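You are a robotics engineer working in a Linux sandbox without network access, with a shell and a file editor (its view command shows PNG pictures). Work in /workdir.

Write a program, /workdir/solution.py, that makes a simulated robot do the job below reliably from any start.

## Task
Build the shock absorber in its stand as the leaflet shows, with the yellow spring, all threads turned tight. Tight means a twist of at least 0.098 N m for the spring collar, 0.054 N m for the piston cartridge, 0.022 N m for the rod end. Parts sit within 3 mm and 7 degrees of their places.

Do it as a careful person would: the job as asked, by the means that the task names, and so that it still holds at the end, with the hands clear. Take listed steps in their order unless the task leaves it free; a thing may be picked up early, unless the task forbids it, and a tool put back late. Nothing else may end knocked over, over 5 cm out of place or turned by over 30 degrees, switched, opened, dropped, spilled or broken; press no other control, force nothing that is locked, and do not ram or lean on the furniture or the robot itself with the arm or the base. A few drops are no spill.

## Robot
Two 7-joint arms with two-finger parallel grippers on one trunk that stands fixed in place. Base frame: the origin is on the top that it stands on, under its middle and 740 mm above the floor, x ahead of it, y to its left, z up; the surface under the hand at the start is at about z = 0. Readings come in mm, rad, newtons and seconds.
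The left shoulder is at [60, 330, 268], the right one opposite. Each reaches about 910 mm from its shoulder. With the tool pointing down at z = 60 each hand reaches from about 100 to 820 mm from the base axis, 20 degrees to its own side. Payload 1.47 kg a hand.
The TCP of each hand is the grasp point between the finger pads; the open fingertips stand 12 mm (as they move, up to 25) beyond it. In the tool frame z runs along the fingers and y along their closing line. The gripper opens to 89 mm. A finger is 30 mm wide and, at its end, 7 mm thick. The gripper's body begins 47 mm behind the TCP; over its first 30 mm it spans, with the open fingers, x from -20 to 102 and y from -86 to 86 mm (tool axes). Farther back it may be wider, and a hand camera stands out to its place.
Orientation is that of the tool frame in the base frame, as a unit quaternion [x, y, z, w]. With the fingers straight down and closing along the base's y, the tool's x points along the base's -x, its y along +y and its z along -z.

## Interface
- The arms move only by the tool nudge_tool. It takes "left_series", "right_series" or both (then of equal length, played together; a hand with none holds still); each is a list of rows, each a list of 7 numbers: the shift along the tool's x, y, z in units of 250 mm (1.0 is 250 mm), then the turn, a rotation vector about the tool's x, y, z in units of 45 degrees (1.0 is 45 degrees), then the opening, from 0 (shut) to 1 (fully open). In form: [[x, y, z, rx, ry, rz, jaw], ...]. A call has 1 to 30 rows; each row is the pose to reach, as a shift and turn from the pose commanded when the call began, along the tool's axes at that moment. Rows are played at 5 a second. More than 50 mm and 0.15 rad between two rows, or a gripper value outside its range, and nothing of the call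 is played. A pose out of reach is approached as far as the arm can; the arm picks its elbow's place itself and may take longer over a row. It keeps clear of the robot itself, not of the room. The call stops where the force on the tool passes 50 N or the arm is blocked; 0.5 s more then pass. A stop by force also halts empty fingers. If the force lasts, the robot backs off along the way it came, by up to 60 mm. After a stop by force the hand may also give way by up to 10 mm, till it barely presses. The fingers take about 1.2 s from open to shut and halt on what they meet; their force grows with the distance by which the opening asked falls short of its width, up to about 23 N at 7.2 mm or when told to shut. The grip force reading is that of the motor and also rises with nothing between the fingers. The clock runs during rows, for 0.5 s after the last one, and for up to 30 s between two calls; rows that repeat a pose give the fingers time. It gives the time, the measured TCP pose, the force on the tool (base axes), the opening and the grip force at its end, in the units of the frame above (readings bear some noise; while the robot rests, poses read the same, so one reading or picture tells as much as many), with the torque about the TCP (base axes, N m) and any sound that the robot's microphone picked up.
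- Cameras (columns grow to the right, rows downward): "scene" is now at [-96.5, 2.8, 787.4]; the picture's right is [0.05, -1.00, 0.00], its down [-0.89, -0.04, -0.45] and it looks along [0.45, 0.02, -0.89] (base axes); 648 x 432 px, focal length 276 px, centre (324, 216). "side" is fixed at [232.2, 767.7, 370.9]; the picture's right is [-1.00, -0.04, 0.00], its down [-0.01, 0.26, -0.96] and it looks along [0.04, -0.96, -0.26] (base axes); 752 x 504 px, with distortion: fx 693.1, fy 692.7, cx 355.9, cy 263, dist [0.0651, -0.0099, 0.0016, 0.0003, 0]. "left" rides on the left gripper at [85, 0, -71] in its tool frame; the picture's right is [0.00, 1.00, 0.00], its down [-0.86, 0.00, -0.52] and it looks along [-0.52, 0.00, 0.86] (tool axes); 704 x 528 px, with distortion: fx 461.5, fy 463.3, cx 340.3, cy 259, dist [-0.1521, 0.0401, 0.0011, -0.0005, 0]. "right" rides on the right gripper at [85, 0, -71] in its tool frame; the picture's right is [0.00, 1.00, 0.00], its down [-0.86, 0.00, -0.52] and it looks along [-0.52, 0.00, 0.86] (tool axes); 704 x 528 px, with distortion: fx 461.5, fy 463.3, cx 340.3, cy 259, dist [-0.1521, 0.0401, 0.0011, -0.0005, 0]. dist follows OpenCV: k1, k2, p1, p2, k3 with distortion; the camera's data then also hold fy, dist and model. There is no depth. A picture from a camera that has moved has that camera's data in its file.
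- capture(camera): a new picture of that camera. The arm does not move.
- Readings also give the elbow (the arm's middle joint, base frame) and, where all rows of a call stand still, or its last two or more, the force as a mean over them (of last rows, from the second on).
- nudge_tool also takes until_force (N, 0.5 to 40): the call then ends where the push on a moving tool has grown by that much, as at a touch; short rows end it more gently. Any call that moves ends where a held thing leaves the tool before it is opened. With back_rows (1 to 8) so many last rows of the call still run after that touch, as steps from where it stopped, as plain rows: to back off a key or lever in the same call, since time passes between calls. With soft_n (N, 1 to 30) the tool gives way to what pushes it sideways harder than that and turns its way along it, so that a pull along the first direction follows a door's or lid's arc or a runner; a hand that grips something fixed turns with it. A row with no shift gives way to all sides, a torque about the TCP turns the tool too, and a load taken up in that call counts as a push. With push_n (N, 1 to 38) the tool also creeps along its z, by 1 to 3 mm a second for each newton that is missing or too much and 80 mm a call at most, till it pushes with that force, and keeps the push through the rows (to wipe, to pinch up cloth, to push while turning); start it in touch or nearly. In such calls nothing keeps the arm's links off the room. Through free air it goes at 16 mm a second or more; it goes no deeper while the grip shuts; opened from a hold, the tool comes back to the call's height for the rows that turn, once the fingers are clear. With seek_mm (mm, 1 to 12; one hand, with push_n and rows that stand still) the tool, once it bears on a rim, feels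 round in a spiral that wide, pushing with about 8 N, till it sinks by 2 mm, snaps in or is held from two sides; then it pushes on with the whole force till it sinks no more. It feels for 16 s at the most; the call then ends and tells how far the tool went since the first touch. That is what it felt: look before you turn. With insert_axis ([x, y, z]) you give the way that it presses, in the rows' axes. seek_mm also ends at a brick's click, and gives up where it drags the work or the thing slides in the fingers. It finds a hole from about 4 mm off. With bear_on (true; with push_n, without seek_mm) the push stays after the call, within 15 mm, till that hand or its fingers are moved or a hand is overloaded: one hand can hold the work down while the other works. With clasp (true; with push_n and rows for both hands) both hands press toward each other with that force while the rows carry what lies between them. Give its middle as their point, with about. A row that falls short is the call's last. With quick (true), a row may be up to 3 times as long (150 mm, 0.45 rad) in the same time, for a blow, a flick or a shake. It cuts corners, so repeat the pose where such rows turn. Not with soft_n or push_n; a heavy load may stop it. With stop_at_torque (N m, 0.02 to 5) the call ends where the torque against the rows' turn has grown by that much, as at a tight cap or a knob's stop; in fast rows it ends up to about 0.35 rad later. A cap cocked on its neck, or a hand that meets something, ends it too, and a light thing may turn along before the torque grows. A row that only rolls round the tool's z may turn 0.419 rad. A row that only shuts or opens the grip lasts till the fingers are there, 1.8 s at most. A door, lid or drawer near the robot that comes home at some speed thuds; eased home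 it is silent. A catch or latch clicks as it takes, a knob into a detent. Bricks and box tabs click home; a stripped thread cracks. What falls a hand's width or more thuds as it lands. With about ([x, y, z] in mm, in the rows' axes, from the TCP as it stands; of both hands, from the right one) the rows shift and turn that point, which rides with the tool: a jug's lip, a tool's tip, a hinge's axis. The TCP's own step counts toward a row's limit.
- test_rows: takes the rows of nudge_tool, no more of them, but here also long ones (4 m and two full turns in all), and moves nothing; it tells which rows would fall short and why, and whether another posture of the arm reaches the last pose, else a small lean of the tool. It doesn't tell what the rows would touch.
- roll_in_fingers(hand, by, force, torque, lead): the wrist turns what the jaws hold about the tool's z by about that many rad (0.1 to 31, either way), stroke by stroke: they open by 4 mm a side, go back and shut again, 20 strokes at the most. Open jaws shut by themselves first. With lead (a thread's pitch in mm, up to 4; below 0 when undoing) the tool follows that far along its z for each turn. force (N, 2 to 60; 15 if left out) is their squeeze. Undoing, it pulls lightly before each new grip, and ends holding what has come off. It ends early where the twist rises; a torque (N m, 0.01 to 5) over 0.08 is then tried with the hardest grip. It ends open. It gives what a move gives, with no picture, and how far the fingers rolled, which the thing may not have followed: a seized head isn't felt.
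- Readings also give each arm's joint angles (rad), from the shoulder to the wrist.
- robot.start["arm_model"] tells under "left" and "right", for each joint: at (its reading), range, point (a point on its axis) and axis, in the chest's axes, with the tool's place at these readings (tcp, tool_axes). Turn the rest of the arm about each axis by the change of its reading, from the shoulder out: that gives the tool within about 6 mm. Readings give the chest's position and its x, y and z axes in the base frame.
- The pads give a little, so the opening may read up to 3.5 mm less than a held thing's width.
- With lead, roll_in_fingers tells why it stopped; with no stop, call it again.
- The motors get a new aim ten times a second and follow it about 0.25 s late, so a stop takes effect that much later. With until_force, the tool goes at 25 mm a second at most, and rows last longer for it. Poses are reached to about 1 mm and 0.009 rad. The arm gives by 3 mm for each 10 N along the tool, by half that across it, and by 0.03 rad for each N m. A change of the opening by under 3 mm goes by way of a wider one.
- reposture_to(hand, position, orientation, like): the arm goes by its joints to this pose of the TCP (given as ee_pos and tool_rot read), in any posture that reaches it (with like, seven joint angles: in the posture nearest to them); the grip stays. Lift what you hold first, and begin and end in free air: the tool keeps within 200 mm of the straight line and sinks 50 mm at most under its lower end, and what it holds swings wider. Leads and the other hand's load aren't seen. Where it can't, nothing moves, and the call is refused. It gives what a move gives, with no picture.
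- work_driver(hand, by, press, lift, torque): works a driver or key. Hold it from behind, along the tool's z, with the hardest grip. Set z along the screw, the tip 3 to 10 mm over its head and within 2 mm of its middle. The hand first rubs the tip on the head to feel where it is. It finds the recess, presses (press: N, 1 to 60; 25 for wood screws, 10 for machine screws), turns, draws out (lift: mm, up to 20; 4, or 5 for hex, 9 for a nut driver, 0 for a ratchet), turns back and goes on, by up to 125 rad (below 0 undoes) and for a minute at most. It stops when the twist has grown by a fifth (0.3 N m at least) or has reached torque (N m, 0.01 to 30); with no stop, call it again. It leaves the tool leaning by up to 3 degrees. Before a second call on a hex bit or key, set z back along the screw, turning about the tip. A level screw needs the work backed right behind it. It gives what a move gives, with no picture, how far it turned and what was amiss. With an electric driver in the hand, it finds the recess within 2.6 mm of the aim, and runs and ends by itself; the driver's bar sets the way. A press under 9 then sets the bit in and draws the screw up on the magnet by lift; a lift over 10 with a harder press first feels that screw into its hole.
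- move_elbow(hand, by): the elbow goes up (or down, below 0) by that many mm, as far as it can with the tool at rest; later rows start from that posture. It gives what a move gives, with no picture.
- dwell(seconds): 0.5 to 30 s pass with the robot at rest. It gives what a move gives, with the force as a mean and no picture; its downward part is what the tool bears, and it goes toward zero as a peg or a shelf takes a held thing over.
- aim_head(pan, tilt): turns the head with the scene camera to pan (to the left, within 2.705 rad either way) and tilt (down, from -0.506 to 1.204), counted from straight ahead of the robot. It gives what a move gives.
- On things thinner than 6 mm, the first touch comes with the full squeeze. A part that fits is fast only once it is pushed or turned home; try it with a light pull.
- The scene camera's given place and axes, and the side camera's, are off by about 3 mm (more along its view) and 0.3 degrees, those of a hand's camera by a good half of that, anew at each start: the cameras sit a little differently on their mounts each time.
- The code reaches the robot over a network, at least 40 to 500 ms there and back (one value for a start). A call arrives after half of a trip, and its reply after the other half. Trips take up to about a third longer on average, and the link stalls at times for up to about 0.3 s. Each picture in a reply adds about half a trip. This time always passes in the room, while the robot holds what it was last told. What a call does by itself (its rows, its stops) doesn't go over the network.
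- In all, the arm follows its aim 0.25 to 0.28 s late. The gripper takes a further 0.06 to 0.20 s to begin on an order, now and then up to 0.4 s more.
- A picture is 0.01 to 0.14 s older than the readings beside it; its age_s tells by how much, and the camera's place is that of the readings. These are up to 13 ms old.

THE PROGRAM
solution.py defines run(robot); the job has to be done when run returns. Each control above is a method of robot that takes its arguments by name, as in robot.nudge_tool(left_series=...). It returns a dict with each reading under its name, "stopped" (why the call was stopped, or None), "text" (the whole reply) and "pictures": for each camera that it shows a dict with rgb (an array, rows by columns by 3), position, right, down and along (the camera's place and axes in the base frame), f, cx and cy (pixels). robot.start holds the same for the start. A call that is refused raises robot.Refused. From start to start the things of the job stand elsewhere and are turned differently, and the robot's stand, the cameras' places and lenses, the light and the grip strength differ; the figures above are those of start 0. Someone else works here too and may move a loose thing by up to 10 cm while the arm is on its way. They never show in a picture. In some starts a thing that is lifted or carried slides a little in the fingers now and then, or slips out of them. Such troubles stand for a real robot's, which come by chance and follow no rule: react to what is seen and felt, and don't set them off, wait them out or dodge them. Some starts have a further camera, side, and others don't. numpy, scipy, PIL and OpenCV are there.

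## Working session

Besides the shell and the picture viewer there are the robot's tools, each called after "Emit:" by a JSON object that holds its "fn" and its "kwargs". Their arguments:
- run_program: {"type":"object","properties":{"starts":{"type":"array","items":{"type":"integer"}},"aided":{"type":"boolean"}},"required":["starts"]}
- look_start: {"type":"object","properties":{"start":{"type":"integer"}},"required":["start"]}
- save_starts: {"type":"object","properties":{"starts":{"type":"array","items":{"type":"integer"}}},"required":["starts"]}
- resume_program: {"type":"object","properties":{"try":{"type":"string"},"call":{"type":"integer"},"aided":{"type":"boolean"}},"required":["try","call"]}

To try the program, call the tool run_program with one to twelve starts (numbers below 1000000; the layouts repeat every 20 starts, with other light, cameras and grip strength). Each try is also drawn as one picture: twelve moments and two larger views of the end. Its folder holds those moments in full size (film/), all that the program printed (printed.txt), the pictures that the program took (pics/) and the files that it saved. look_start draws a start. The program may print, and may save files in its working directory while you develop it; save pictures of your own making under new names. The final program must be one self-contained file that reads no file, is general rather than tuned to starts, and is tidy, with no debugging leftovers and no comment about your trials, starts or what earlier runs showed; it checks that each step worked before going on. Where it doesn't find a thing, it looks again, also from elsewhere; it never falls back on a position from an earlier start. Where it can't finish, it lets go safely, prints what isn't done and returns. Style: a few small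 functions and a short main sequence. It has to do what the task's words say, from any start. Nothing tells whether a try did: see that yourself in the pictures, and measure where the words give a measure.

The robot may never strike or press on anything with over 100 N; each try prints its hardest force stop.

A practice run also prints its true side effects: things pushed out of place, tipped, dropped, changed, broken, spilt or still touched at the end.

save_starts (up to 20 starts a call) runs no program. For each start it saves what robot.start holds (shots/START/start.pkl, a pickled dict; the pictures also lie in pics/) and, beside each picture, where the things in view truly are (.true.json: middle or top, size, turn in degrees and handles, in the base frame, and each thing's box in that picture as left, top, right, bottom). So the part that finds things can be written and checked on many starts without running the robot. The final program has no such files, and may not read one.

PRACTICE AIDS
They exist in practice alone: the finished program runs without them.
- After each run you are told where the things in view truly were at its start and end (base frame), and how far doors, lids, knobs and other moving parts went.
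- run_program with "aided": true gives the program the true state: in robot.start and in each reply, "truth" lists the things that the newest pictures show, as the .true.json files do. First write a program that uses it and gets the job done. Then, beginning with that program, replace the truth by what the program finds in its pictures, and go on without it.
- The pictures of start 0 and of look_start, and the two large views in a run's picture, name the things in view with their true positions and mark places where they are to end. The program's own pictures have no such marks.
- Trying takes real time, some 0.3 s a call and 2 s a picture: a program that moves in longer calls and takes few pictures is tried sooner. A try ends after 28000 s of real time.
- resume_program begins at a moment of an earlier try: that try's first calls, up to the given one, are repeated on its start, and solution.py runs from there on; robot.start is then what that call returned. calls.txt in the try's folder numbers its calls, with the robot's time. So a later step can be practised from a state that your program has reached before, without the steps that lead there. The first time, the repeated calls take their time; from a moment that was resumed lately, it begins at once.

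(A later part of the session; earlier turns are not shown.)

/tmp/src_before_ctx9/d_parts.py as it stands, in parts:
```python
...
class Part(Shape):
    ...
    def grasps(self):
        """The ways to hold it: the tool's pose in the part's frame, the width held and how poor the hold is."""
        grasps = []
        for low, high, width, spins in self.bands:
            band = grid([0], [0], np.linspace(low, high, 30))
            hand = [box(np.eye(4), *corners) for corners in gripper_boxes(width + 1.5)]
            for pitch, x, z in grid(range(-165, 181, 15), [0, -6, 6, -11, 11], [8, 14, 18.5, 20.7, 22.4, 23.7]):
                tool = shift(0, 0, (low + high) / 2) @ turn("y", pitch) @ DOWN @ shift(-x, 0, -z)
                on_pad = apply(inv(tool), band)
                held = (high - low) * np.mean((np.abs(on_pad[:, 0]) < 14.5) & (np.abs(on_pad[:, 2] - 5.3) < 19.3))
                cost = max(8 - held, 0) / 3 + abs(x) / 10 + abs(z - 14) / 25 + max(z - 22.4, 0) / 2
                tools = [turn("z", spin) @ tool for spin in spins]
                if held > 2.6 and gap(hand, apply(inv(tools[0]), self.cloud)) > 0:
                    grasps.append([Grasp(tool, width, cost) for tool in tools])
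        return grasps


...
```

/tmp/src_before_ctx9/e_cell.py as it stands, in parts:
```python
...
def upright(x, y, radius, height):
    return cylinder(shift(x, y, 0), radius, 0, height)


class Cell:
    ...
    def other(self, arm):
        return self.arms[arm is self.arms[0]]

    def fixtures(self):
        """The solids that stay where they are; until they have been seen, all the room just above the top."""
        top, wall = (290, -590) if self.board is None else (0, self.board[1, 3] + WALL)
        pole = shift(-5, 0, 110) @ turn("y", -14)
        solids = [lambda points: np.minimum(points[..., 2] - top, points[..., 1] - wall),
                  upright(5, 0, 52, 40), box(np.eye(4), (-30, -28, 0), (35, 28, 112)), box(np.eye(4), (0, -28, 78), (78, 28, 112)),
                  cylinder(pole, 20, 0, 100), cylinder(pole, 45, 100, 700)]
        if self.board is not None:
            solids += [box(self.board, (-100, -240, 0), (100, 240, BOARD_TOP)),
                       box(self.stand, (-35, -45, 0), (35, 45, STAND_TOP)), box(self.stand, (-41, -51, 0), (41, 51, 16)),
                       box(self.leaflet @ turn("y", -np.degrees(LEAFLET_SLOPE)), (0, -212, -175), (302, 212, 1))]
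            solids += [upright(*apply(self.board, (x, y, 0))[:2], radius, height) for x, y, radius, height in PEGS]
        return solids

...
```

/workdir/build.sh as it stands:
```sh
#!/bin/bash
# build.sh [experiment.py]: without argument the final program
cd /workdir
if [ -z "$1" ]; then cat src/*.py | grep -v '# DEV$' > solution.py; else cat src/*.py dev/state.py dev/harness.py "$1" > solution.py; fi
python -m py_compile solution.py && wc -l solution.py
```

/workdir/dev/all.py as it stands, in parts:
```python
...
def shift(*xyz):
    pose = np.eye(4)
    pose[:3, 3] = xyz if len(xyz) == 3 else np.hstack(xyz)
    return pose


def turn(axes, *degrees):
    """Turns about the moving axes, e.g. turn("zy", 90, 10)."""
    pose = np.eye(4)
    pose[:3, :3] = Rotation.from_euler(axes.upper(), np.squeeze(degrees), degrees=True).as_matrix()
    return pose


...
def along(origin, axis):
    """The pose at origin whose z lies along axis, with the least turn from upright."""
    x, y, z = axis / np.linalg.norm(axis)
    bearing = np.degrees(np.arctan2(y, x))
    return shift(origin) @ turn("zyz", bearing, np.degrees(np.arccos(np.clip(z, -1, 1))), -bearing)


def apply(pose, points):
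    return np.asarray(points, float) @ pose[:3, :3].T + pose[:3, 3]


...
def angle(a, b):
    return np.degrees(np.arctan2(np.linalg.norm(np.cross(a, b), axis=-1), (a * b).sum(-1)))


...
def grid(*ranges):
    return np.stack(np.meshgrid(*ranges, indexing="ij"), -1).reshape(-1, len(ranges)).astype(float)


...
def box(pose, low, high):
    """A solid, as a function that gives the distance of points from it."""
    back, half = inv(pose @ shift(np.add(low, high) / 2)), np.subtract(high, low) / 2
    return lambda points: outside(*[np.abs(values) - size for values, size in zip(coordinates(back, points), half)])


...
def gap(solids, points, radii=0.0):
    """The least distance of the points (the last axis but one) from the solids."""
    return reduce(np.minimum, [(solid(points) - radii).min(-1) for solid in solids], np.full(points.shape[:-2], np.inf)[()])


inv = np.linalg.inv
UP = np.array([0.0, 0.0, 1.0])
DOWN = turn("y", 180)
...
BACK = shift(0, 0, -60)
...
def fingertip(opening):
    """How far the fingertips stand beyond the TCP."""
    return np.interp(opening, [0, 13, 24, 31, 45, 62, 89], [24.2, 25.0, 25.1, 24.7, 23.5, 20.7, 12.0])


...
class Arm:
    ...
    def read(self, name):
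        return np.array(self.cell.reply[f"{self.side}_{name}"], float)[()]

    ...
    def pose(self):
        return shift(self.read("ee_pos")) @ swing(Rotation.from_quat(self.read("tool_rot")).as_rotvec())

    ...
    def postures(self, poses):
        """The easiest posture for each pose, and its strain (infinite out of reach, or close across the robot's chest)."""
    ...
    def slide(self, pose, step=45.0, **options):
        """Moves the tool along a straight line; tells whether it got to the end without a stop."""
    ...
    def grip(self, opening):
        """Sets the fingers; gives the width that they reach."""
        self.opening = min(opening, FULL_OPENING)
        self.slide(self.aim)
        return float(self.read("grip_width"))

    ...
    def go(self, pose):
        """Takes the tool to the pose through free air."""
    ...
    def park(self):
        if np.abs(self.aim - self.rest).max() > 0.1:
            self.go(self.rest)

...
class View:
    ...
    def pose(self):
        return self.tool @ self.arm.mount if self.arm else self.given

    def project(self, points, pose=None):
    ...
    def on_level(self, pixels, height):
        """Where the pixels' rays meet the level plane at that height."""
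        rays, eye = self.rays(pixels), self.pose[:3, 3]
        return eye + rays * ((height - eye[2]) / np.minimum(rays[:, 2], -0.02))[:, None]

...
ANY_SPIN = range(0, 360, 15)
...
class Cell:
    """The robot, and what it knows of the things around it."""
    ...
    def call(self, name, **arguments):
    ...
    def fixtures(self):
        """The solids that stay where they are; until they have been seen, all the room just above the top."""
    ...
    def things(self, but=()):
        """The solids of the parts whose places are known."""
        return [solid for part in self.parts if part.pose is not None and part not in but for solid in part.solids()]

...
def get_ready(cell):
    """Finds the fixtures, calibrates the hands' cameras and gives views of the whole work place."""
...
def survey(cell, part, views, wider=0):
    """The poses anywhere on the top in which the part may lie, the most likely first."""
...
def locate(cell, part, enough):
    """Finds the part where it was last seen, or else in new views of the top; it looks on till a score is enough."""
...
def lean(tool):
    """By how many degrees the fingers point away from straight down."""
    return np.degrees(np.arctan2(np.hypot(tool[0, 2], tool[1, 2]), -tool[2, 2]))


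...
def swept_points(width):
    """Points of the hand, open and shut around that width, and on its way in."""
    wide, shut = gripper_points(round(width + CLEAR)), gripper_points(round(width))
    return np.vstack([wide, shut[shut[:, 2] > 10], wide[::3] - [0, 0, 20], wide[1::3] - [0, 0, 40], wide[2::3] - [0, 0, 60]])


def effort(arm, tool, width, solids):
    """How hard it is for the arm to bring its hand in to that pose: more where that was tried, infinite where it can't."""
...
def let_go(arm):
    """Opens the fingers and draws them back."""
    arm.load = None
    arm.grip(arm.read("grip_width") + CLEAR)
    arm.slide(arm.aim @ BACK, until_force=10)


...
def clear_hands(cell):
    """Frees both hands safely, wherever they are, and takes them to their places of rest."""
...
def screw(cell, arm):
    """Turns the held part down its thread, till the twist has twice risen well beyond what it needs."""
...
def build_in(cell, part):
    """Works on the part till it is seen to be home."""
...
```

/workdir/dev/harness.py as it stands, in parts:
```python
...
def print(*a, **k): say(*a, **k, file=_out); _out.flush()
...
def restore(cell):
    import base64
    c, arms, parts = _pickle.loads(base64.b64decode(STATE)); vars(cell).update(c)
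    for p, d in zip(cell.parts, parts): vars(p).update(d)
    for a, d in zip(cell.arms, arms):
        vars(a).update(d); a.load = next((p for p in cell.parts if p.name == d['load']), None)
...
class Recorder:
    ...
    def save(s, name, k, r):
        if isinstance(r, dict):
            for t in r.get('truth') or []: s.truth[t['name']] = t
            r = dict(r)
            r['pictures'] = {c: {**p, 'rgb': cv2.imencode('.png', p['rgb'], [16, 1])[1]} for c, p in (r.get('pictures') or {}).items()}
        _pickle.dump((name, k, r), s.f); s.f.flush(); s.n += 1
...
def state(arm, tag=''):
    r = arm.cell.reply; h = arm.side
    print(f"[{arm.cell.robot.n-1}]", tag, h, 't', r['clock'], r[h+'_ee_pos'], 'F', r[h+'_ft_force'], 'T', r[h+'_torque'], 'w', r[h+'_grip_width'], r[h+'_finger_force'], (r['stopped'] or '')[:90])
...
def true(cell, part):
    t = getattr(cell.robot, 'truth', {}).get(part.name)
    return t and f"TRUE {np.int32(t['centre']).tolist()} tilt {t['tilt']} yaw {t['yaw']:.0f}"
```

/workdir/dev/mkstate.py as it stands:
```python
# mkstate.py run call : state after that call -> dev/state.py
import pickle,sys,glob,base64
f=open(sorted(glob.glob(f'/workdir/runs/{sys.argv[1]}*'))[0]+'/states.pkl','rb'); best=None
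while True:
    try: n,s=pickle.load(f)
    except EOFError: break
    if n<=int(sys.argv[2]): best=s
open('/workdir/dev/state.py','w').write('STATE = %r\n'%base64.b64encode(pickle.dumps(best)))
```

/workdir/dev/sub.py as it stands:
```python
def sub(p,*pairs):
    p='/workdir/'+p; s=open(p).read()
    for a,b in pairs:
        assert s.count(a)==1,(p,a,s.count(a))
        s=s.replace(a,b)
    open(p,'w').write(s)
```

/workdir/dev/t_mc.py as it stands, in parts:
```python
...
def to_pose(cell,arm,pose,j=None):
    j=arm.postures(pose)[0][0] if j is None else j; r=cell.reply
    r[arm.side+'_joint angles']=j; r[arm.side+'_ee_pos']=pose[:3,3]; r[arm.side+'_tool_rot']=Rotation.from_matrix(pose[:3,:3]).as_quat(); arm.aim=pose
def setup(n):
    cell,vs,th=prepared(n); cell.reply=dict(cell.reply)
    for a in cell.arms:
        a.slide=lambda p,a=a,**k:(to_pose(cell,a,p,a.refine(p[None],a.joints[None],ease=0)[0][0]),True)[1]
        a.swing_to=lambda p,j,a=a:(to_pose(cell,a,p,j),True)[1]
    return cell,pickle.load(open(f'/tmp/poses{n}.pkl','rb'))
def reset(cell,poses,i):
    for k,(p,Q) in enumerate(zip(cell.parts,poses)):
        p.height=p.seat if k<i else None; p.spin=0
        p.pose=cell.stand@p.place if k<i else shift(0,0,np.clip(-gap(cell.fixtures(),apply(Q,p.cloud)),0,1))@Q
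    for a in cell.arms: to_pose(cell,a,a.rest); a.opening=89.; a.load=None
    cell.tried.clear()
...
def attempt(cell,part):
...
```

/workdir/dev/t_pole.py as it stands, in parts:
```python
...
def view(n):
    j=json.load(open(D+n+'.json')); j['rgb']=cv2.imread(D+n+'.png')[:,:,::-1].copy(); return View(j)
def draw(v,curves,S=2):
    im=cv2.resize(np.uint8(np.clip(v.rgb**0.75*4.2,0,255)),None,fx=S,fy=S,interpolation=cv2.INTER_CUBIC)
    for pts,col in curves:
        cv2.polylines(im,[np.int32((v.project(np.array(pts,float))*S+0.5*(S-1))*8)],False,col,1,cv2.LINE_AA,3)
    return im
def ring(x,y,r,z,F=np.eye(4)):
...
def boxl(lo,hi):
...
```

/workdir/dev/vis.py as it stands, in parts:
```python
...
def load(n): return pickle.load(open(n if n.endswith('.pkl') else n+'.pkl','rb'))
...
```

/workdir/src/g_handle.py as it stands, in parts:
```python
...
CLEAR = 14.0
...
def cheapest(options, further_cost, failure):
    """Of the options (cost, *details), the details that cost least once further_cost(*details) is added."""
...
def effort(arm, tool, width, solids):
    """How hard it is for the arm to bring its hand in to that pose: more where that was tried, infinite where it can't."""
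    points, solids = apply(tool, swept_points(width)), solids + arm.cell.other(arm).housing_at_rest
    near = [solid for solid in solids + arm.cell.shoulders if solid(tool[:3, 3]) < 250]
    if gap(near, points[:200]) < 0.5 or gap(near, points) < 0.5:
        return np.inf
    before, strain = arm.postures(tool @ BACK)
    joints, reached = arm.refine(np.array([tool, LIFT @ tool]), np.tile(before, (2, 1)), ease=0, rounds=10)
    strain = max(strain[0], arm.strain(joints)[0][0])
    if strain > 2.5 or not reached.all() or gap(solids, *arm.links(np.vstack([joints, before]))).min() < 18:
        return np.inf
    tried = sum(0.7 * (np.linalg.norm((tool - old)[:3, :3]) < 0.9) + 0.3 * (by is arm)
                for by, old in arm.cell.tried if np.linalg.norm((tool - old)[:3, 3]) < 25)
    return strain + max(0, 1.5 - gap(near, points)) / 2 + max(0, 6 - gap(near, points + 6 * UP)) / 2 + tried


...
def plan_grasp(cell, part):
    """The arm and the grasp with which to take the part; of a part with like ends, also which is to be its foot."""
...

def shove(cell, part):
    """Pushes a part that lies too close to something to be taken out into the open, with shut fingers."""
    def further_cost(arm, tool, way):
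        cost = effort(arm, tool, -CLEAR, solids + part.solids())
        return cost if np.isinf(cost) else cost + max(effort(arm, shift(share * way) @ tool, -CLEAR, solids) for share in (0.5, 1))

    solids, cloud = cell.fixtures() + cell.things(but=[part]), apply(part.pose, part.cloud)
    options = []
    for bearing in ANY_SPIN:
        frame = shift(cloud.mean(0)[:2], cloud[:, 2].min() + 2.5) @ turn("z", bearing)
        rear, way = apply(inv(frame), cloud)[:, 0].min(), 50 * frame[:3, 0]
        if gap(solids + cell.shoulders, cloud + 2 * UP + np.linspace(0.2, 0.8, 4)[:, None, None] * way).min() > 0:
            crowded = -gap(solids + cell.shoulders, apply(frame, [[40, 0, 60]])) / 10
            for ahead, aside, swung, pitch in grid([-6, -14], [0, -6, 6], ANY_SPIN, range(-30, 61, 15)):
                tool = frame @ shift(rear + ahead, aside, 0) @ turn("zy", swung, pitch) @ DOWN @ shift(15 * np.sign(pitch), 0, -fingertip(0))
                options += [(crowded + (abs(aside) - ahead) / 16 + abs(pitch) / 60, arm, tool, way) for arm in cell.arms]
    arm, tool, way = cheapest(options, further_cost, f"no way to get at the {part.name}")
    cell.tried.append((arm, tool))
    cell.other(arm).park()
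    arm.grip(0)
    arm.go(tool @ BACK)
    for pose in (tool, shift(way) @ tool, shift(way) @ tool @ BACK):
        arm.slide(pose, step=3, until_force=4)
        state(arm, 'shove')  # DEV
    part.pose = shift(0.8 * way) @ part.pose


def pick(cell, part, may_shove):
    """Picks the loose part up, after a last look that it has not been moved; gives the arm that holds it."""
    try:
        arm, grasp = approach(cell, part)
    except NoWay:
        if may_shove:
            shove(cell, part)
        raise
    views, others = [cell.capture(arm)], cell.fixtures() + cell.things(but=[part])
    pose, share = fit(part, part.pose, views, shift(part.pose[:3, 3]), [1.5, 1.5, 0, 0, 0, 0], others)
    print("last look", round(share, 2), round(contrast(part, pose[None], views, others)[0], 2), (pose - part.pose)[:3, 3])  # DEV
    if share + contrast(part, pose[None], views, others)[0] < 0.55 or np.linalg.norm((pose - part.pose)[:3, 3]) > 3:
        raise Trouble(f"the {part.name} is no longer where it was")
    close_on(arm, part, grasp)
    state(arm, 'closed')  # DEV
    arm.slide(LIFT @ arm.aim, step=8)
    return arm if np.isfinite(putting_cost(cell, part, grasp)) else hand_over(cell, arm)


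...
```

View /workdir/dev/m.png

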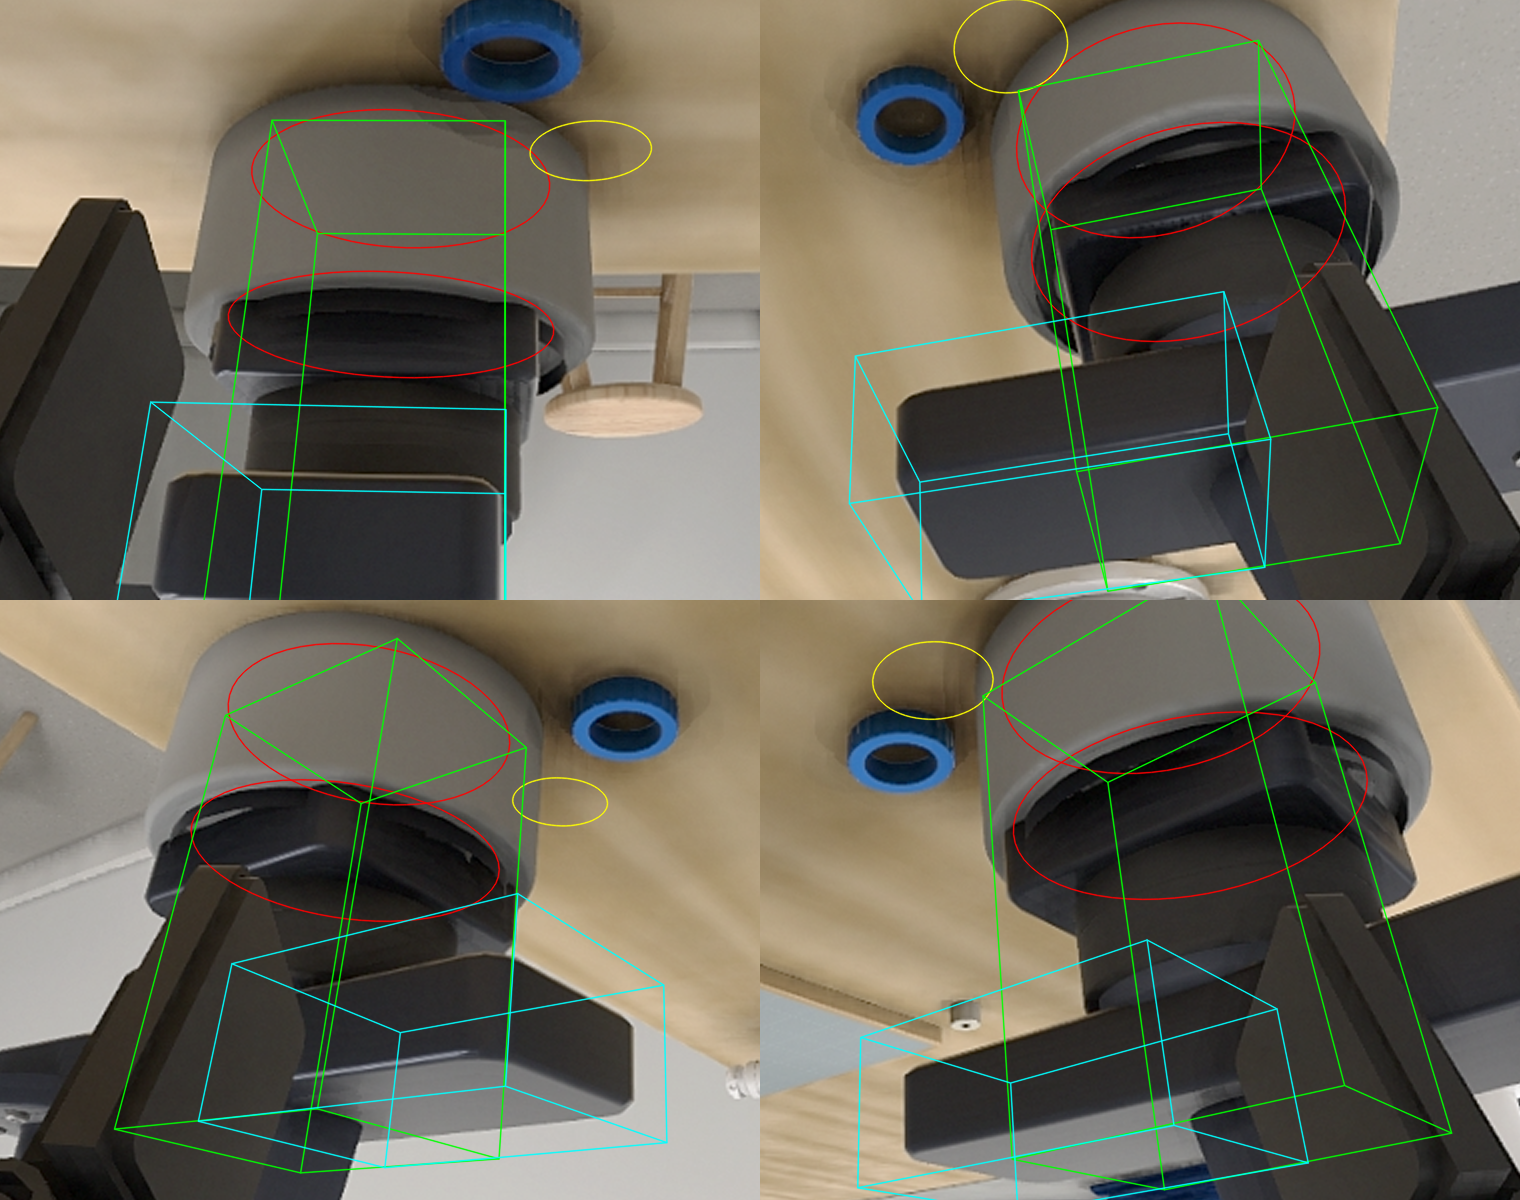

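```bash
cd /workdir/dev; sed -n '318,372p' ../runs/034_start139/calls.txt | awk '{printf "%s %s %s | ", $1,$2,$4}'; cat > t_pole2.py <<'EOF'
from t_pole import *
cur=[(ring(0,0,50,0),(255,0,0)),(ring(0,0,50,46),(255,0,0)),(ring(34,-48,14.2,8),(255,255,0))]
cur+=[(l,(0,255,0)) for l in boxl((-35,-36,40),(35,36,60))]+[(l,(0,255,255)) for l in boxl((0,-26,88),(72,26,113))]+[(ring(0,0,31,86),(0,255,0))]
ims=[]
for n in ['377_right','382_right','387_right','407_right','412_right','416_right']:
    v=view(n); im=draw(v,cur); c=np.int32(v.project(np.array([[25.,-15,45]]))[0]*2)
    x0=int(np.clip(c[0]-330,0,im.shape[1]-660)); y0=int(np.clip(c[1]-300,0,im.shape[0]-600)); ims.append(cv2.resize(im[y0:y0+600,x0:x0+660],None,fx=.75,fy=.75,interpolation=cv2.INTER_AREA))
save('m.png',ims,3)
for n in ['245_right','250_right','256_right','377_right','382_right','387_right','407_right','412_right','416_right','473_right']:
    v=view(n); r,g,b=cv2.split(v.rgb); m=(b>2*r+10)&(b>1.3*g); ys,xs=np.nonzero(m)
    print(n,len(xs),v.on_level(np.array([[(xs.min()+xs.max())/2,(ys.min()+ys.max())/2]]),4) if len(xs) else '')
EOF
python t_pole2.py
```

```text
318 754.8 reposture_to | 319 758.4 reposture_to | 320 761.2 reposture_to | 321 762.3 nudge_tool | 322 762.4 capture | 323 793.6 nudge_tool | 324 795.1 nudge_tool | 325 798.3 nudge_tool | 326 799.5 reposture_to | 327 800.7 nudge_tool | 328 804.0 reposture_to | 329 805.1 nudge_tool | 330 809.7 reposture_to | 331 810.8 nudge_tool | 332 810.9 capture | 333 814.8 reposture_to | 334 818.5 reposture_to | 335 820.0 reposture_to | 336 821.1 nudge_tool | 337 821.2 capture | 338 823.9 reposture_to | 339 827.5 reposture_to | 340 830.8 reposture_to | 341 832.7 nudge_tool | 342 832.9 capture | 343 865.2 nudge_tool | 344 869.6 reposture_to | 345 874.5 nudge_tool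 | 346 878.8 nudge_tool | 347 883.6 nudge_tool | 348 884.7 nudge_tool | 349 886.2 nudge_tool | 350 889.5 nudge_tool | 351 890.7 reposture_to | 352 891.9 nudge_tool | 353 893.4 nudge_tool | 354 896.7 nudge_tool | 355 899.0 reposture_to | 356 901.1 nudge_tool | 357 908.3 reposture_to | 358 909.9 reposture_to | 359 911.0 nudge_tool | 360 911.2 capture | 361 914.6 reposture_to | 362 918.3 reposture_to | 363 921.1 reposture_to | 364 922.2 nudge_tool | 365 922.4 capture | 366 923.9 reposture_to | 367 927.0 reposture_to | 368 928.1 nudge_tool | 369 928.2 capture | 370 959.4 nudge_tool | 371 960.7 nudge_tool | 372 964.1 nudge_tool | 245_right 2554 [[ 70.18 -29.11   4.  ]]
250_right 1358 [[ 64.28 -29.77   4.  ]]
256_right 1482 [[ 69.62 -25.02   4.  ]]
377_right 1489 [[ 53.94 -43.05   4.  ]]
382_right 5640 [[147.32 129.98   4.  ]]
387_right 916 [[ 54.73 -38.41   4.  ]]
407_right 1921 [[ 29.62 -49.61   4.  ]]
412_right 1311 [[ 36.67 -47.72   4.  ]]
416_right 823 [[ 33.23 -50.05   4.  ]]
473_right 1030 [[ 34.71 -50.01   4.  ]]
```

View /workdir/dev/m.png

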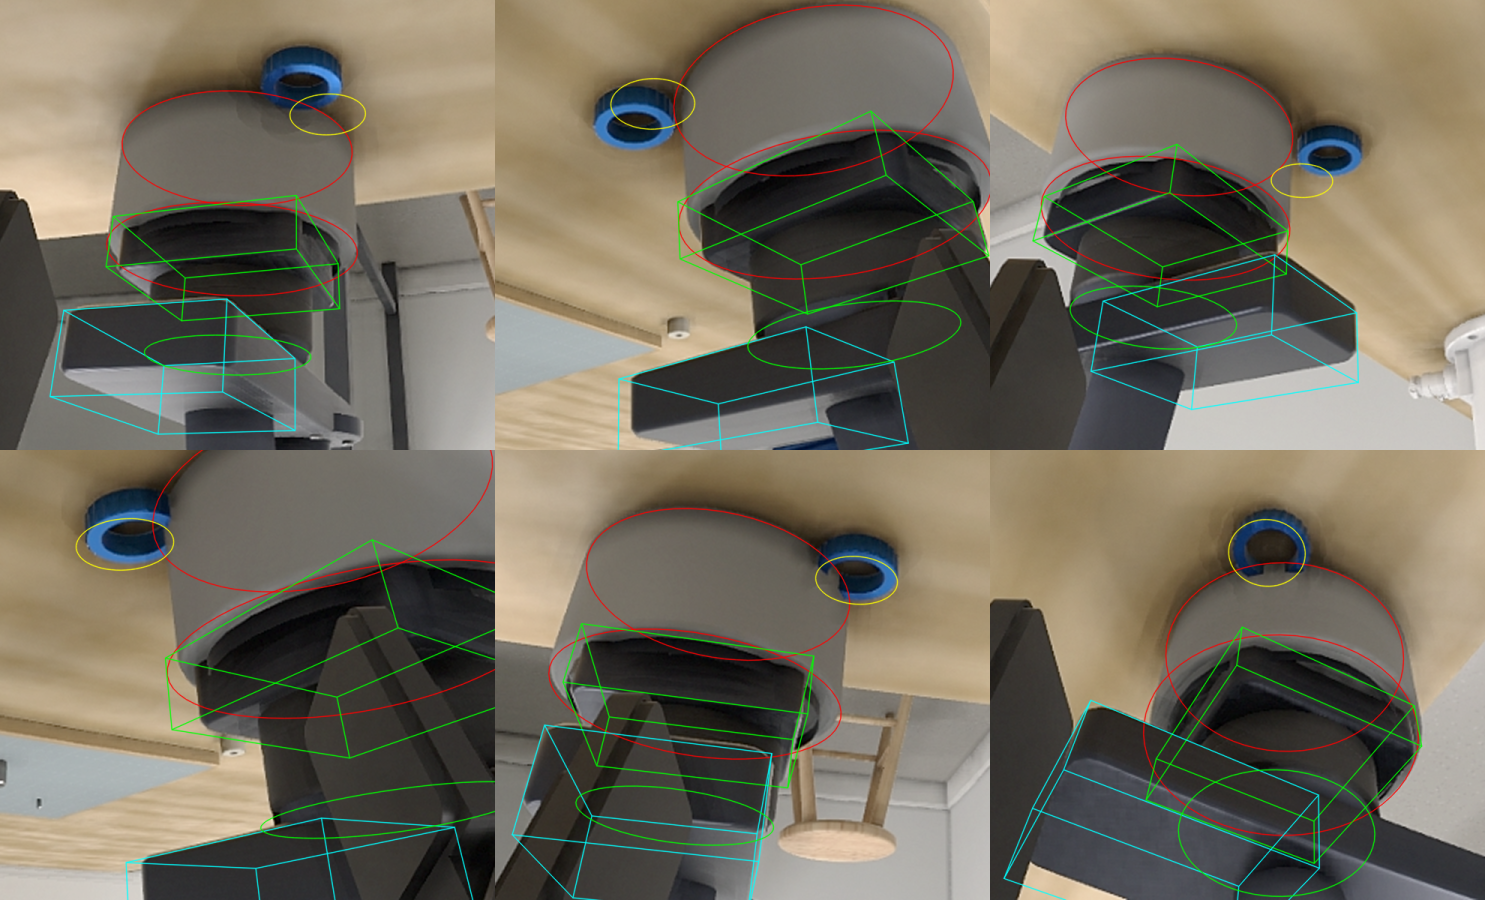

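```bash
cd /workdir; cd dev; cat t_bad.py | head -30; cat > t_corner.py <<'EOF'
from t_mc import *
def why(cell,part,show=12):
    solids=cell.fixtures()+cell.things(but=[part]); from collections import Counter; cnt=Counter()
    for kind,ways in enumerate(part.grasps):
        for g in ways:
            tool=part.pose@g.tool
            if lean(tool)>=66: continue
            pts=apply(tool,swept_points(g.width)); gaps=[gap([s],pts) for s in solids+cell.shoulders]
            if gaps[0]<.5: cnt['table',round(lean(tool))]+=1; continue
            if min(gaps)<.5: cnt['solid',round(lean(tool)),int(np.argmin(gaps))]+=1; continue
            for arm in cell.arms:
                before,strain=arm.postures(tool@BACK)
                if np.isinf(strain[0]): cnt['reach',arm.side,round(lean(tool))]+=1; continue
                e=effort(arm,tool,g.width,solids)
                cnt['ok' if np.isfinite(e) else 'strain/links %.1f'%strain[0],arm.side,round(lean(tool))]+=1
    P(sorted(cnt.items(),key=str))
if __name__=='__main__':
    n,i=map(int,sys.argv[1:3]); cell,poses=setup(n); reset(cell,poses,i); part=cell.parts[i]
    part.pose=shift(*map(float,sys.argv[3:5]),-0.15); why(cell,part); t=time.time(); P(attempt(cell,part),time.time()-t)
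EOF
OMP_NUM_THREADS=1 python t_corner.py 19 1 66 -28
```

```text
from t_mc import *
bad=pickle.load(open('/tmp/mcbad0.pkl','rb'))+pickle.load(open('/tmp/mcbad10.pkl','rb'))
if __name__=='__main__':
  for k in map(int,sys.argv[1:]):
    n,i,Q,m=bad[k]; cell,poses=setup(n); reset(cell,poses,i); part=cell.parts[i]; part.pose=Q; P(k,n,part.name,Q[:3,3],m)
    try: arm,g=plan_grasp(cell,part)
    except Trouble as e: P(e); continue
    tool=part.pose@g.tool; P(arm.side,'lean',lean(tool),'z',tool[:3,2],'x',tool[:3,0]); arm.opening=g.width+CLEAR
    st=arm.stations(tool@BACK); S=cell.solids(arm); J=np.array([j for _,j in st]); R=arm.room(J,S)
    for (p,j),r in zip(st,R.T): P(p[:3,3].round(),j,round(r.min()),r.argmin(),len(S))
    for a in range(len(J)):
        P([f'{r.min():.0f}/{r.argmin()}' for b in range(a+1,len(J)) for r in [arm.room(np.linspace(J[a],J[b],40),S).min(1)]])
[(('solid', 0, 1), 27), (('solid', 0, 2), 114), (('solid', 0, 3), 93), (('solid', 0, 4), 6), (('solid', 15, 1), 10), (('solid', 15, 2), 19), (('solid', 15, 3), 7), (('solid', 15, 4), 1), (('solid', 15, 5), 11), (('solid', 30, 1), 22), (('solid', 30, 2), 14), (('solid', 30, 3), 2), (('solid', 30, 5), 10), (('table', 0), 480), (('table', 15), 1392), (('table', 30), 1392), (('table', 45), 1440), (('table', 60), 1440)]
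['nograsp'] 41.688862323760986
```

```bash
cd /workdir/dev; python - <<'EOF'
from sub import sub
sub('src/e_cell.py',
('''                  upright(5, 0, 52, 40), box(np.eye(4), (-30, -28, 0), (35, 28, 112)), box(np.eye(4), (0, -28, 78), (78, 28, 112)),
''','''                  upright(0, 0, 50, 61), upright(0, 0, 36, 90), box(np.eye(4), (-120, -29, 84), (75, 29, 112)),
'''))
sub('src/d_parts.py',
('''            for pitch, x, z in grid(range(-165, 181, 15), [0, -6, 6, -11, 11], [8, 14, 18.5, 20.7, 22.4, 23.7]):
''','''            spots = [*grid([0, -6, 6, -11, 11], [8, 14, 18.5, 20.7, 22.4, 23.7]), (-13, 22.4), (13, 22.4)]
            for pitch, (x, z) in product(range(-165, 181, 15), spots):
'''),
('''abs(z - 14) / 25 + max(z - 22.4, 0) / 2''','''abs(z - 14) / 25 + max(z - 22.4, 0) / 2 + max(abs(x) - 11, 0)'''))
sub('src/g_handle.py',
('''    points, solids = apply(tool, swept_points(width)), solids + arm.cell.other(arm).housing_at_rest
    near = [solid for solid in solids + arm.cell.shoulders if solid(tool[:3, 3]) < 250]
    if gap(near, points[:200]) < 0.5 or gap(near, points) < 0.5:
        return np.inf
''','''    points, solids = apply(tool, swept_points(width)), solids + arm.cell.other(arm).housing_at_rest
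    if points[:, 2].min() < 0.5:
        return np.inf
    near = [solid for solid in solids + arm.cell.shoulders if solid(tool[:3, 3]) < 250]
    if any(solid(points).min() < 0.5 for solid in near):
        return np.inf
'''))
EOF
cat > t_mc2.py <<'EOF'
# cornered parts only: makes the cases (t_mc2.py make) or evaluates a slice (t_mc2.py K MOD [ids])
from t_mc import *
def hard(cell):
    S=cell.fixtures(); return {'pole':S[1:2],'shoulder':cell.shoulders,'leaflet':S[9:10],'stand':S[7:9],'green':S[13:14],'pegs':S[10:13]+S[14:]}
def moved2(cell,part,rng):
    pose=part.pose
    if 8<angle(pose[:3,2],UP)%180<60 or 120<angle(pose[:3,2],UP)<172: pose=along(pose[:3,3],UP)
    a=rng.uniform(0,2*np.pi); d=rng.uniform(50,100); Q=shift(d*np.cos(a),d*np.sin(a),0)@pose
    c=apply(Q,part.cloud); on=(np.abs(apply(inv(cell.board),c)[:,:2])<(100,240)).all(1)
    if on.any() and not on.all(): return None
    Q=shift(0,0,9*on.all()+0.4-c[:,2].min())@Q; c=apply(Q,part.cloud)
    g={k:gap(v,c) for k,v in {**hard(cell),'parts':cell.things(but=[part])}.items()}
    k=min(g,key=g.get)
    return (Q,k,g[k]) if g[k]>1 and c[:,0].min()>-110 else None
if __name__=='__main__' and sys.argv[1]=='make':
    cases=[]; total=0
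    for n in [*range(12),*range(13,20)]:
        cell,poses=setup(n); rng=np.random.default_rng(n)
        for i in range(1,7):
            reset(cell,poses,i); ms=[m for m in (moved2(cell,cell.parts[i],rng) for _ in range(60)) if m][:20]; total+=len(ms)
            cases+=[(n,i,*m) for m in ms if m[2]<{'pole':25,'shoulder':25,'leaflet':15}.get(m[1],5)]
    from collections import Counter
    P(total,len(cases),Counter(c[3] for c in cases)); pickle.dump(cases,open('/tmp/corner.pkl','wb'))
elif __name__=='__main__':
    cases=pickle.load(open('/tmp/corner.pkl','rb')); ids=list(map(int,sys.argv[3:])) or range(len(cases)); last=None
    for k in list(ids)[int(sys.argv[1])::int(sys.argv[2])]:
        n,i,Q,kind,g=cases[k]
        if n!=last: cell,poses=setup(n); last=n
        reset(cell,poses,i); part=cell.parts[i]; part.pose=Q; t=time.time()
        try: arm,gr=plan_grasp(cell,part); m=f'ok {arm.side} p{lean(gr.tool):.0f} l{lean(part.pose@gr.tool):.0f} c{gr.cost:.1f}'
        except Trouble: m='NOGRASP'
        P(k,n,part.name,Q[:3,3].round(),'tilt',round(angle(Q[:3,2],UP)),kind,round(g),m,round(time.time()-t),'s',flush=True)
EOF
export OMP_NUM_THREADS=1; python t_corner.py 19 1 66 -28 & python t_mc2.py make; wait
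```

```text
[(('ok', 'left', 60), 2), (('ok', 'right', 60), 2), (('solid', 0, 1), 75), (('solid', 0, 2), 84), (('solid', 0, 3), 104), (('solid', 0, 4), 25), (('solid', 15, 1), 28), (('solid', 15, 2), 27), (('solid', 15, 3), 13), (('solid', 15, 4), 5), (('solid', 15, 5), 23), (('solid', 30, 1), 42), (('solid', 30, 2), 30), (('solid', 30, 3), 4), (('solid', 30, 5), 20), (('solid', 45, 1), 12), (('solid', 45, 2), 12), (('solid', 60, 1), 10), (('solid', 60, 2), 10), (('solid', 60, 25), 2), (('table', 0), 480), (('table', 15), 1440), (('table', 30), 1440), (('table', 45), 1512), (('table', 60), 1512)]
['ok'] 3.29705548286438
2266 292 Counter({'leaflet': 90, 'pegs': 62, 'pole': 48, 'shoulder': 37, 'stand': 21, 'parts': 20, 'green': 14})
```

```bash
cd /workdir/dev; export OMP_NUM_THREADS=1; (timeout 570 python t_mc2.py 0 2 > /tmp/c0.txt 2>&1 & timeout 570 python t_mc2.py 1 2 > /tmp/c1.txt 2>&1; wait); cat /tmp/c0.txt /tmp/c1.txt | wc -l; cat /tmp/c0.txt /tmp/c1.txt | sort -n | grep NOGRASP; cat /tmp/c0.txt /tmp/c1.txt | grep -c " c[3-9]"
```

```text
292
8 0 bump stop [ 353. -246.   19.] tilt 180 green 2 NOGRASP 13 s
32 2 spring cup [ 129. -284.   -0.] tilt 0 shoulder 3 NOGRASP 7 s
45 3 spring cup [  92. -252.   -0.] tilt 0 shoulder 4 NOGRASP 8 s
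46 3 spring cup [ 110. -262.   -0.] tilt 0 shoulder 5 NOGRASP 7 s
48 3 rod end [150. 301.   7.] tilt 98 shoulder 20 NOGRASP 2 s
50 3 rod end [152. 293.   7.] tilt 98 shoulder 23 NOGRASP 0 s
51 3 rod end [151. 304.   7.] tilt 98 shoulder 21 NOGRASP 0 s
62 4 bump stop [ 350. -298.   19.] tilt 180 green 2 NOGRASP 16 s
75 5 spring collar [ 137. -237.    0.] tilt 0 parts 1 NOGRASP 6 s
80 5 bump stop [62. -3.  0.] tilt 0 pole 6 NOGRASP 6 s
103 6 rod end [281.  26.   9.] tilt 0 stand 4 NOGRASP 4 s
182 13 bump stop [ 331. -176.    9.] tilt 0 green 2 NOGRASP 17 s
188 14 spring collar [472. -32.   8.] tilt 180 leaflet 5 NOGRASP 6 s
190 14 spring collar [469. -33.   8.] tilt 180 leaflet 9 NOGRASP 5 s
197 14 bump stop [467.   5.   0.] tilt 0 leaflet 14 NOGRASP 6 s
202 14 rod end [ 274. -121.   16.] tilt 97 pegs 5 NOGRASP 2 s
222 16 bump stop [ 46. -37.  10.] tilt 180 pole 2 NOGRASP 7 s
233 16 rod end [436. 127.   0.] tilt 0 leaflet 8 NOGRASP 3 s
243 17 bump stop [ 12. 265.   0.] tilt 0 shoulder 8 NOGRASP 8 s
244 17 bump stop [ 18. 266.   0.] tilt 0 shoulder 3 NOGRASP 7 s
245 17 bump stop [ 20. 262.   0.] tilt 0 shoulder 6 NOGRASP 8 s
19
```

```bash
cd /workdir/dev; python - <<'EOF'
import re
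p='/workdir/src/g_handle.py'; s=open(p).read()
a=s.index('def shove(cell, part):'); b=s.index('def pick(cell, part, may_shove):')
s=s[:a]+'''def draw_out(cell, part):
    """Draws a part that lies too close to something to be taken out into the open, with shut fingers on top of it."""
    def further_cost(arm, tool, way):
        cost = effort(arm, tool, -CLEAR, solids)
        return cost if np.isinf(cost) else cost + max(effort(arm, shift(share * way) @ tool, -CLEAR, solids) for share in (0.5, 1))

    solids, cloud = cell.fixtures() + cell.things(but=[part]), apply(part.pose, part.cloud)
    around, top = solids[1:] + cell.shoulders, shift(cloud.mean(0)[:2], cloud[:, 2].max() + 1)
    options = []
    for way in [50 * turn("z", bearing)[:3, 0] for bearing in ANY_SPIN]:
        before, after = gap(around, (top[:3, 3] + 25 * UP + [0 * way, way])[:, None])
        if after > before + 5 and gap(around, cloud + 2 * UP + np.linspace(0.1, 1, 6)[:, None, None] * way).min() > 0:
            for swung, pitch in grid(ANY_SPIN, range(-30, 61, 15)):
                tool = top @ turn("zy", swung, pitch) @ DOWN @ shift(15 * np.sign(pitch), 0, -fingertip(0))
                options += [(abs(pitch) / 60 - after / 10, arm, tool, way) for arm in cell.arms]
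    arm, tool, way = cheapest(options, further_cost, f"no way to get at the {part.name}")
    cell.tried.append((arm, tool))
    cell.other(arm).park()
    arm.grip(0)
    arm.go(tool @ BACK)
    if arm.slide(shift(2 * UP) @ tool, step=4, until_force=4):
        arm.slide(shift(-9 * UP) @ tool, step=1, until_force=2)
        state(arm, 'touched')  # DEV
        arm.slide(shift(way) @ arm.aim, step=3, push_n=3, insert_axis=(-arm.aim[2, :3]).tolist())
        state(arm, 'drawn')  # DEV
        part.pose = shift(way) @ part.pose
    arm.slide(shift(20 * UP) @ arm.aim, until_force=6)


'''+s[b:]
s=s.replace('may_shove','may_draw').replace('shove(cell, part)','draw_out(cell, part)')
open(p,'w').write(s)
p='/workdir/src/h_build.py'; s=open(p).read(); open(p,'w').write(s.replace('may_shove','may_draw'))
EOF
cat > t_draw.py <<'EOF'
from t_mc2 import *
cases=pickle.load(open('/tmp/corner.pkl','rb'))
for k in map(int,sys.argv[1:]):
    n,i,Q,kind,g=cases[k]; cell,poses=setup(n); reset(cell,poses,i); part=cell.parts[i]; part.pose=Q; t=time.time(); out=[]
    for rep in range(3):
        try:
            draw_out(cell,part); a=[a for a in cell.arms if a.opening<80][0]; out.append(f'{a.side} lean {lean(a.aim):.0f} -> {part.pose[:3,3].round()}')
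            a.slide(a.aim@BACK); a.park(); a.opening=89.; m=attempt(cell,part); out.append(m)
            if m[-1]=='ok': break
        except Trouble as e:
            out.append(str(e))
            if 'get at' in str(e): break
        for a in cell.arms: to_pose(cell,a,a.rest); a.opening=89.; a.load=None
    P(k,n,part.name,Q[:3,3].round(),kind,round(g),out,round(time.time()-t),'s',flush=True)
EOF
export OMP_NUM_THREADS=1; (timeout 570 python t_draw.py 8 32 45 46 48 50 51 62 75 80 103 > /tmp/d0.txt 2>&1 & timeout 570 python t_draw.py 182 188 190 197 202 222 233 243 244 245 > /tmp/d1.txt 2>&1; wait); cat /tmp/d0.txt /tmp/d1.txt
```

```text
8 0 bump stop [ 353. -246.   19.] green 2 ['no way to get at the bump stop'] 9 s
32 2 spring cup [ 129. -284.   -0.] shoulder 3 ['left lean 60 -> [ 154. -240.   -0.]', ['ok']] 26 s
45 3 spring cup [  92. -252.   -0.] shoulder 4 ['left lean 60 -> [  57. -217.   -0.]', ['ok']] 20 s
46 3 spring cup [ 110. -262.   -0.] shoulder 5 ['left lean 60 -> [  67. -237.   -0.]', ['ok']] 16 s
48 3 rod end [150. 301.   7.] shoulder 20 ['right lean 30 -> [198. 314.   7.]', ['ok']] 13 s
50 3 rod end [152. 293.   7.] shoulder 23 ['right lean 30 -> [196. 318.   7.]', ['ok']] 11 s
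51 3 rod end [151. 304.   7.] shoulder 21 ['right lean 30 -> [199. 317.   7.]', ['ok']] 18 s
62 4 bump stop [ 350. -298.   19.] green 2 ['no way to get at the bump stop'] 11 s
75 5 spring collar [ 137. -237.    0.] parts 1 ['left lean 60 -> [ 150. -285.    0.]', ['ok']] 9 s
80 5 bump stop [62. -3.  0.] pole 6 ['no way to get at the bump stop'] 7 s
103 6 rod end [281.  26.   9.] stand 4 ['left lean 0 -> [317.  61.   9.]', ['ok']] 5 s
182 13 bump stop [ 331. -176.    9.] green 2 ['no way to get at the bump stop'] 8 s
188 14 spring collar [472. -32.   8.] leaflet 5 ['right lean 0 -> [459. -80.   8.]', ['ok']] 3 s
190 14 spring collar [469. -33.   8.] leaflet 9 ['left lean 0 -> [456. -81.   8.]', ['ok']] 3 s
197 14 bump stop [467.   5.   0.] leaflet 14 ['left lean 0 -> [454.  54.   0.]', ['ok']] 3 s
202 14 rod end [ 274. -121.   16.] pegs 5 ['left lean 0 -> [ 224. -121.   16.]', ['ok']] 19 s
222 16 bump stop [ 46. -37.  10.] pole 2 ['no way to get at the bump stop'] 5 s
233 16 rod end [436. 127.   0.] leaflet 8 ['right lean 30 -> [423. 175.   0.]', ['ok']] 7 s
243 17 bump stop [ 12. 265.   0.] shoulder 8 ['no way to get at the bump stop'] 17 s
244 17 bump stop [ 18. 266.   0.] shoulder 3 ['no way to get at the bump stop'] 16 s
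245 17 bump stop [ 20. 262.   0.] shoulder 6 ['no way to get at the bump stop'] 21 s
```

```bash
cd /workdir; cat > dev/x_corner.py <<'EOF'
def run(robot):
    robot = Recorder(robot); cell = Cell(robot)
    views = get_ready(cell)
    body, collar, cart, bump, spring, cup, rod = cell.parts
    body.height = body.seat; body.pose = cell.stand @ body.place
    for part in cell.parts[1:]: part.pose = next(iter(survey(cell, part, views)), None)
    try:
        build_in(cell, collar); say('collar built', true(cell, collar))
    except Trouble as e: say(e)
    for part in (bump, cup, rod):
        try:
            locate(cell, part, 0.95); a = part.pose[:3, 3].round()
            draw_out(cell, part); b = part.pose[:3, 3].round(); clear_hands(cell)
            locate(cell, part, 0.95); say(part.name, a, 'meant', b, 'got', part.pose[:3, 3].round(), round(angle(part.pose[:3, 2], UP)))
        except Trouble as e: say(part.name, e); clear_hands(cell)
    clear_hands(cell)
EOF
./build.sh dev/x_corner.py
```

```text
1744 solution.py
```

Emit:
{"fn": "resume_program", "kwargs": {"try": "034_start139", "call": 163, "aided": true}}

```text
start 139: the program ran to its end; ended at 942 s after 293 calls; force stops 0; side effects: none; picture: runs/035_start139/film.png
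truly, at the start (base frame, mm): shock body middle [274.0, 26.0, 47.0], turned -90.0 degrees; bump stop middle [191.0, 138.0, 5.0], turned 32.0 degrees; yellow spring middle [149.0, -160.0, 39.0], turned 15.0 degrees; spring cup middle [173.0, -258.0, 6.0], turned 33.0 degrees; spring collar middle [136.0, -45.0, 4.0], turned 136.0 degrees; piston cartridge middle [400.0, -260.0, 43.0], turned -155.0 degrees; rod end middle [439.0, -254.0, 13.0], turned -142.0 degrees; shock leaflet middle [582.0, -123.0, 133.0], turned -96.0 degrees; green spring middle [359.0, -269.0, 48.0], turned -90.0 degrees; shock board middle [319.0, -84.0, 12.0], turned -90.0 degrees; shock stand middle [289.0, -84.0, 21.0], turned -90.0 degrees
truly, at the end (base frame, mm): shock body middle [289.0, -84.0, 51.0], turned 84.0 degrees; bump stop middle [179.0, 140.0, 7.0], turned 80.0 degrees; yellow spring middle [149.0, -160.0, 39.0], turned 15.0 degrees; spring cup middle [173.0, -258.0, 6.0], turned 33.0 degrees; spring collar middle [289.0, -84.0, 43.0], turned -53.0 degrees; piston cartridge middle [400.0, -260.0, 43.0], turned -155.0 degrees; rod end middle [434.0, -240.0, 5.0], turned 172.0 degrees; green spring middle [359.0, -269.0, 48.0], turned -90.0 degrees
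collar built TRUE [289, -84, 43] tilt 1 yaw -53
bump stop [191. 138.  -0.] meant [141. 138.  -0.] got [174. 141.   7.] 91
spring cup no way to get at the spring cup
rod end [ 439. -254.   -0.] meant [ 452. -206.   -0.] got [ 432. -252.    7.] 98
```

```bash
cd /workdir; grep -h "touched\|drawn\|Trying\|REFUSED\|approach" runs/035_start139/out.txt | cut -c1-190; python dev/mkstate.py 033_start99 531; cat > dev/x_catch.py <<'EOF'
def run(robot):
    robot = Recorder(robot)
    cell = Cell(robot); restore(cell)
    arm = cell.arms[1]; part = arm.load
    def show(tag): say(tag, (inv(cell.stand) @ part.pose)[:3, 3], arm.read('ft_force'), arm.read('torque'), arm.read('grip_width'))
    show('start')
    arm.slide(shift(0, 0, -4.2) @ arm.aim, step=0.7, until_force=7); show('pressed')
    cell.call('dwell', seconds=1); show('dwell')
    screw(cell, arm); let_go(arm); arm.park()
    say([l for l in open('out.txt') if 'fingers rolled' in l])
EOF
./build.sh dev/x_catch.py
```

```text
approach spring collar right pitch 30 lean 30 in tool [13.   -0.   27.16] 28.2 3.33
approach spring collar left pitch 0 lean 1 in tool [ 0.  -0.  22.5] 28.2 0.51
[175] touched left t 724.5 [189.7, 146.7, 37.4] F [0.4, -1.1, 1.0] T [0.01, -0.02, 0.02] w 0.0 21.7 stopped in row 4 (left hand): the force on the tool changed by as much as was asked; the c
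[176] drawn left t 728.8 [141.1, 146.5, 27.5] F [1.5, 1.0, 2.7] T [-0.02, -0.04, 0.0] w 0.0 22.5 
[268] touched left t 890.4 [439.0, -254.8, 49.5] F [0.1, 0.6, 0.8] T [0.01, -0.01, -0.02] w 0.0 21.6 stopped in row 5 (left hand): the force on the tool changed by as much as was asked; the 
[269] drawn left t 894.6 [451.0, -206.7, 33.9] F [-0.4, 1.1, -0.7] T [-0.01, 0.0, 0.0] w 0.0 20.8 
1738 solution.py
```

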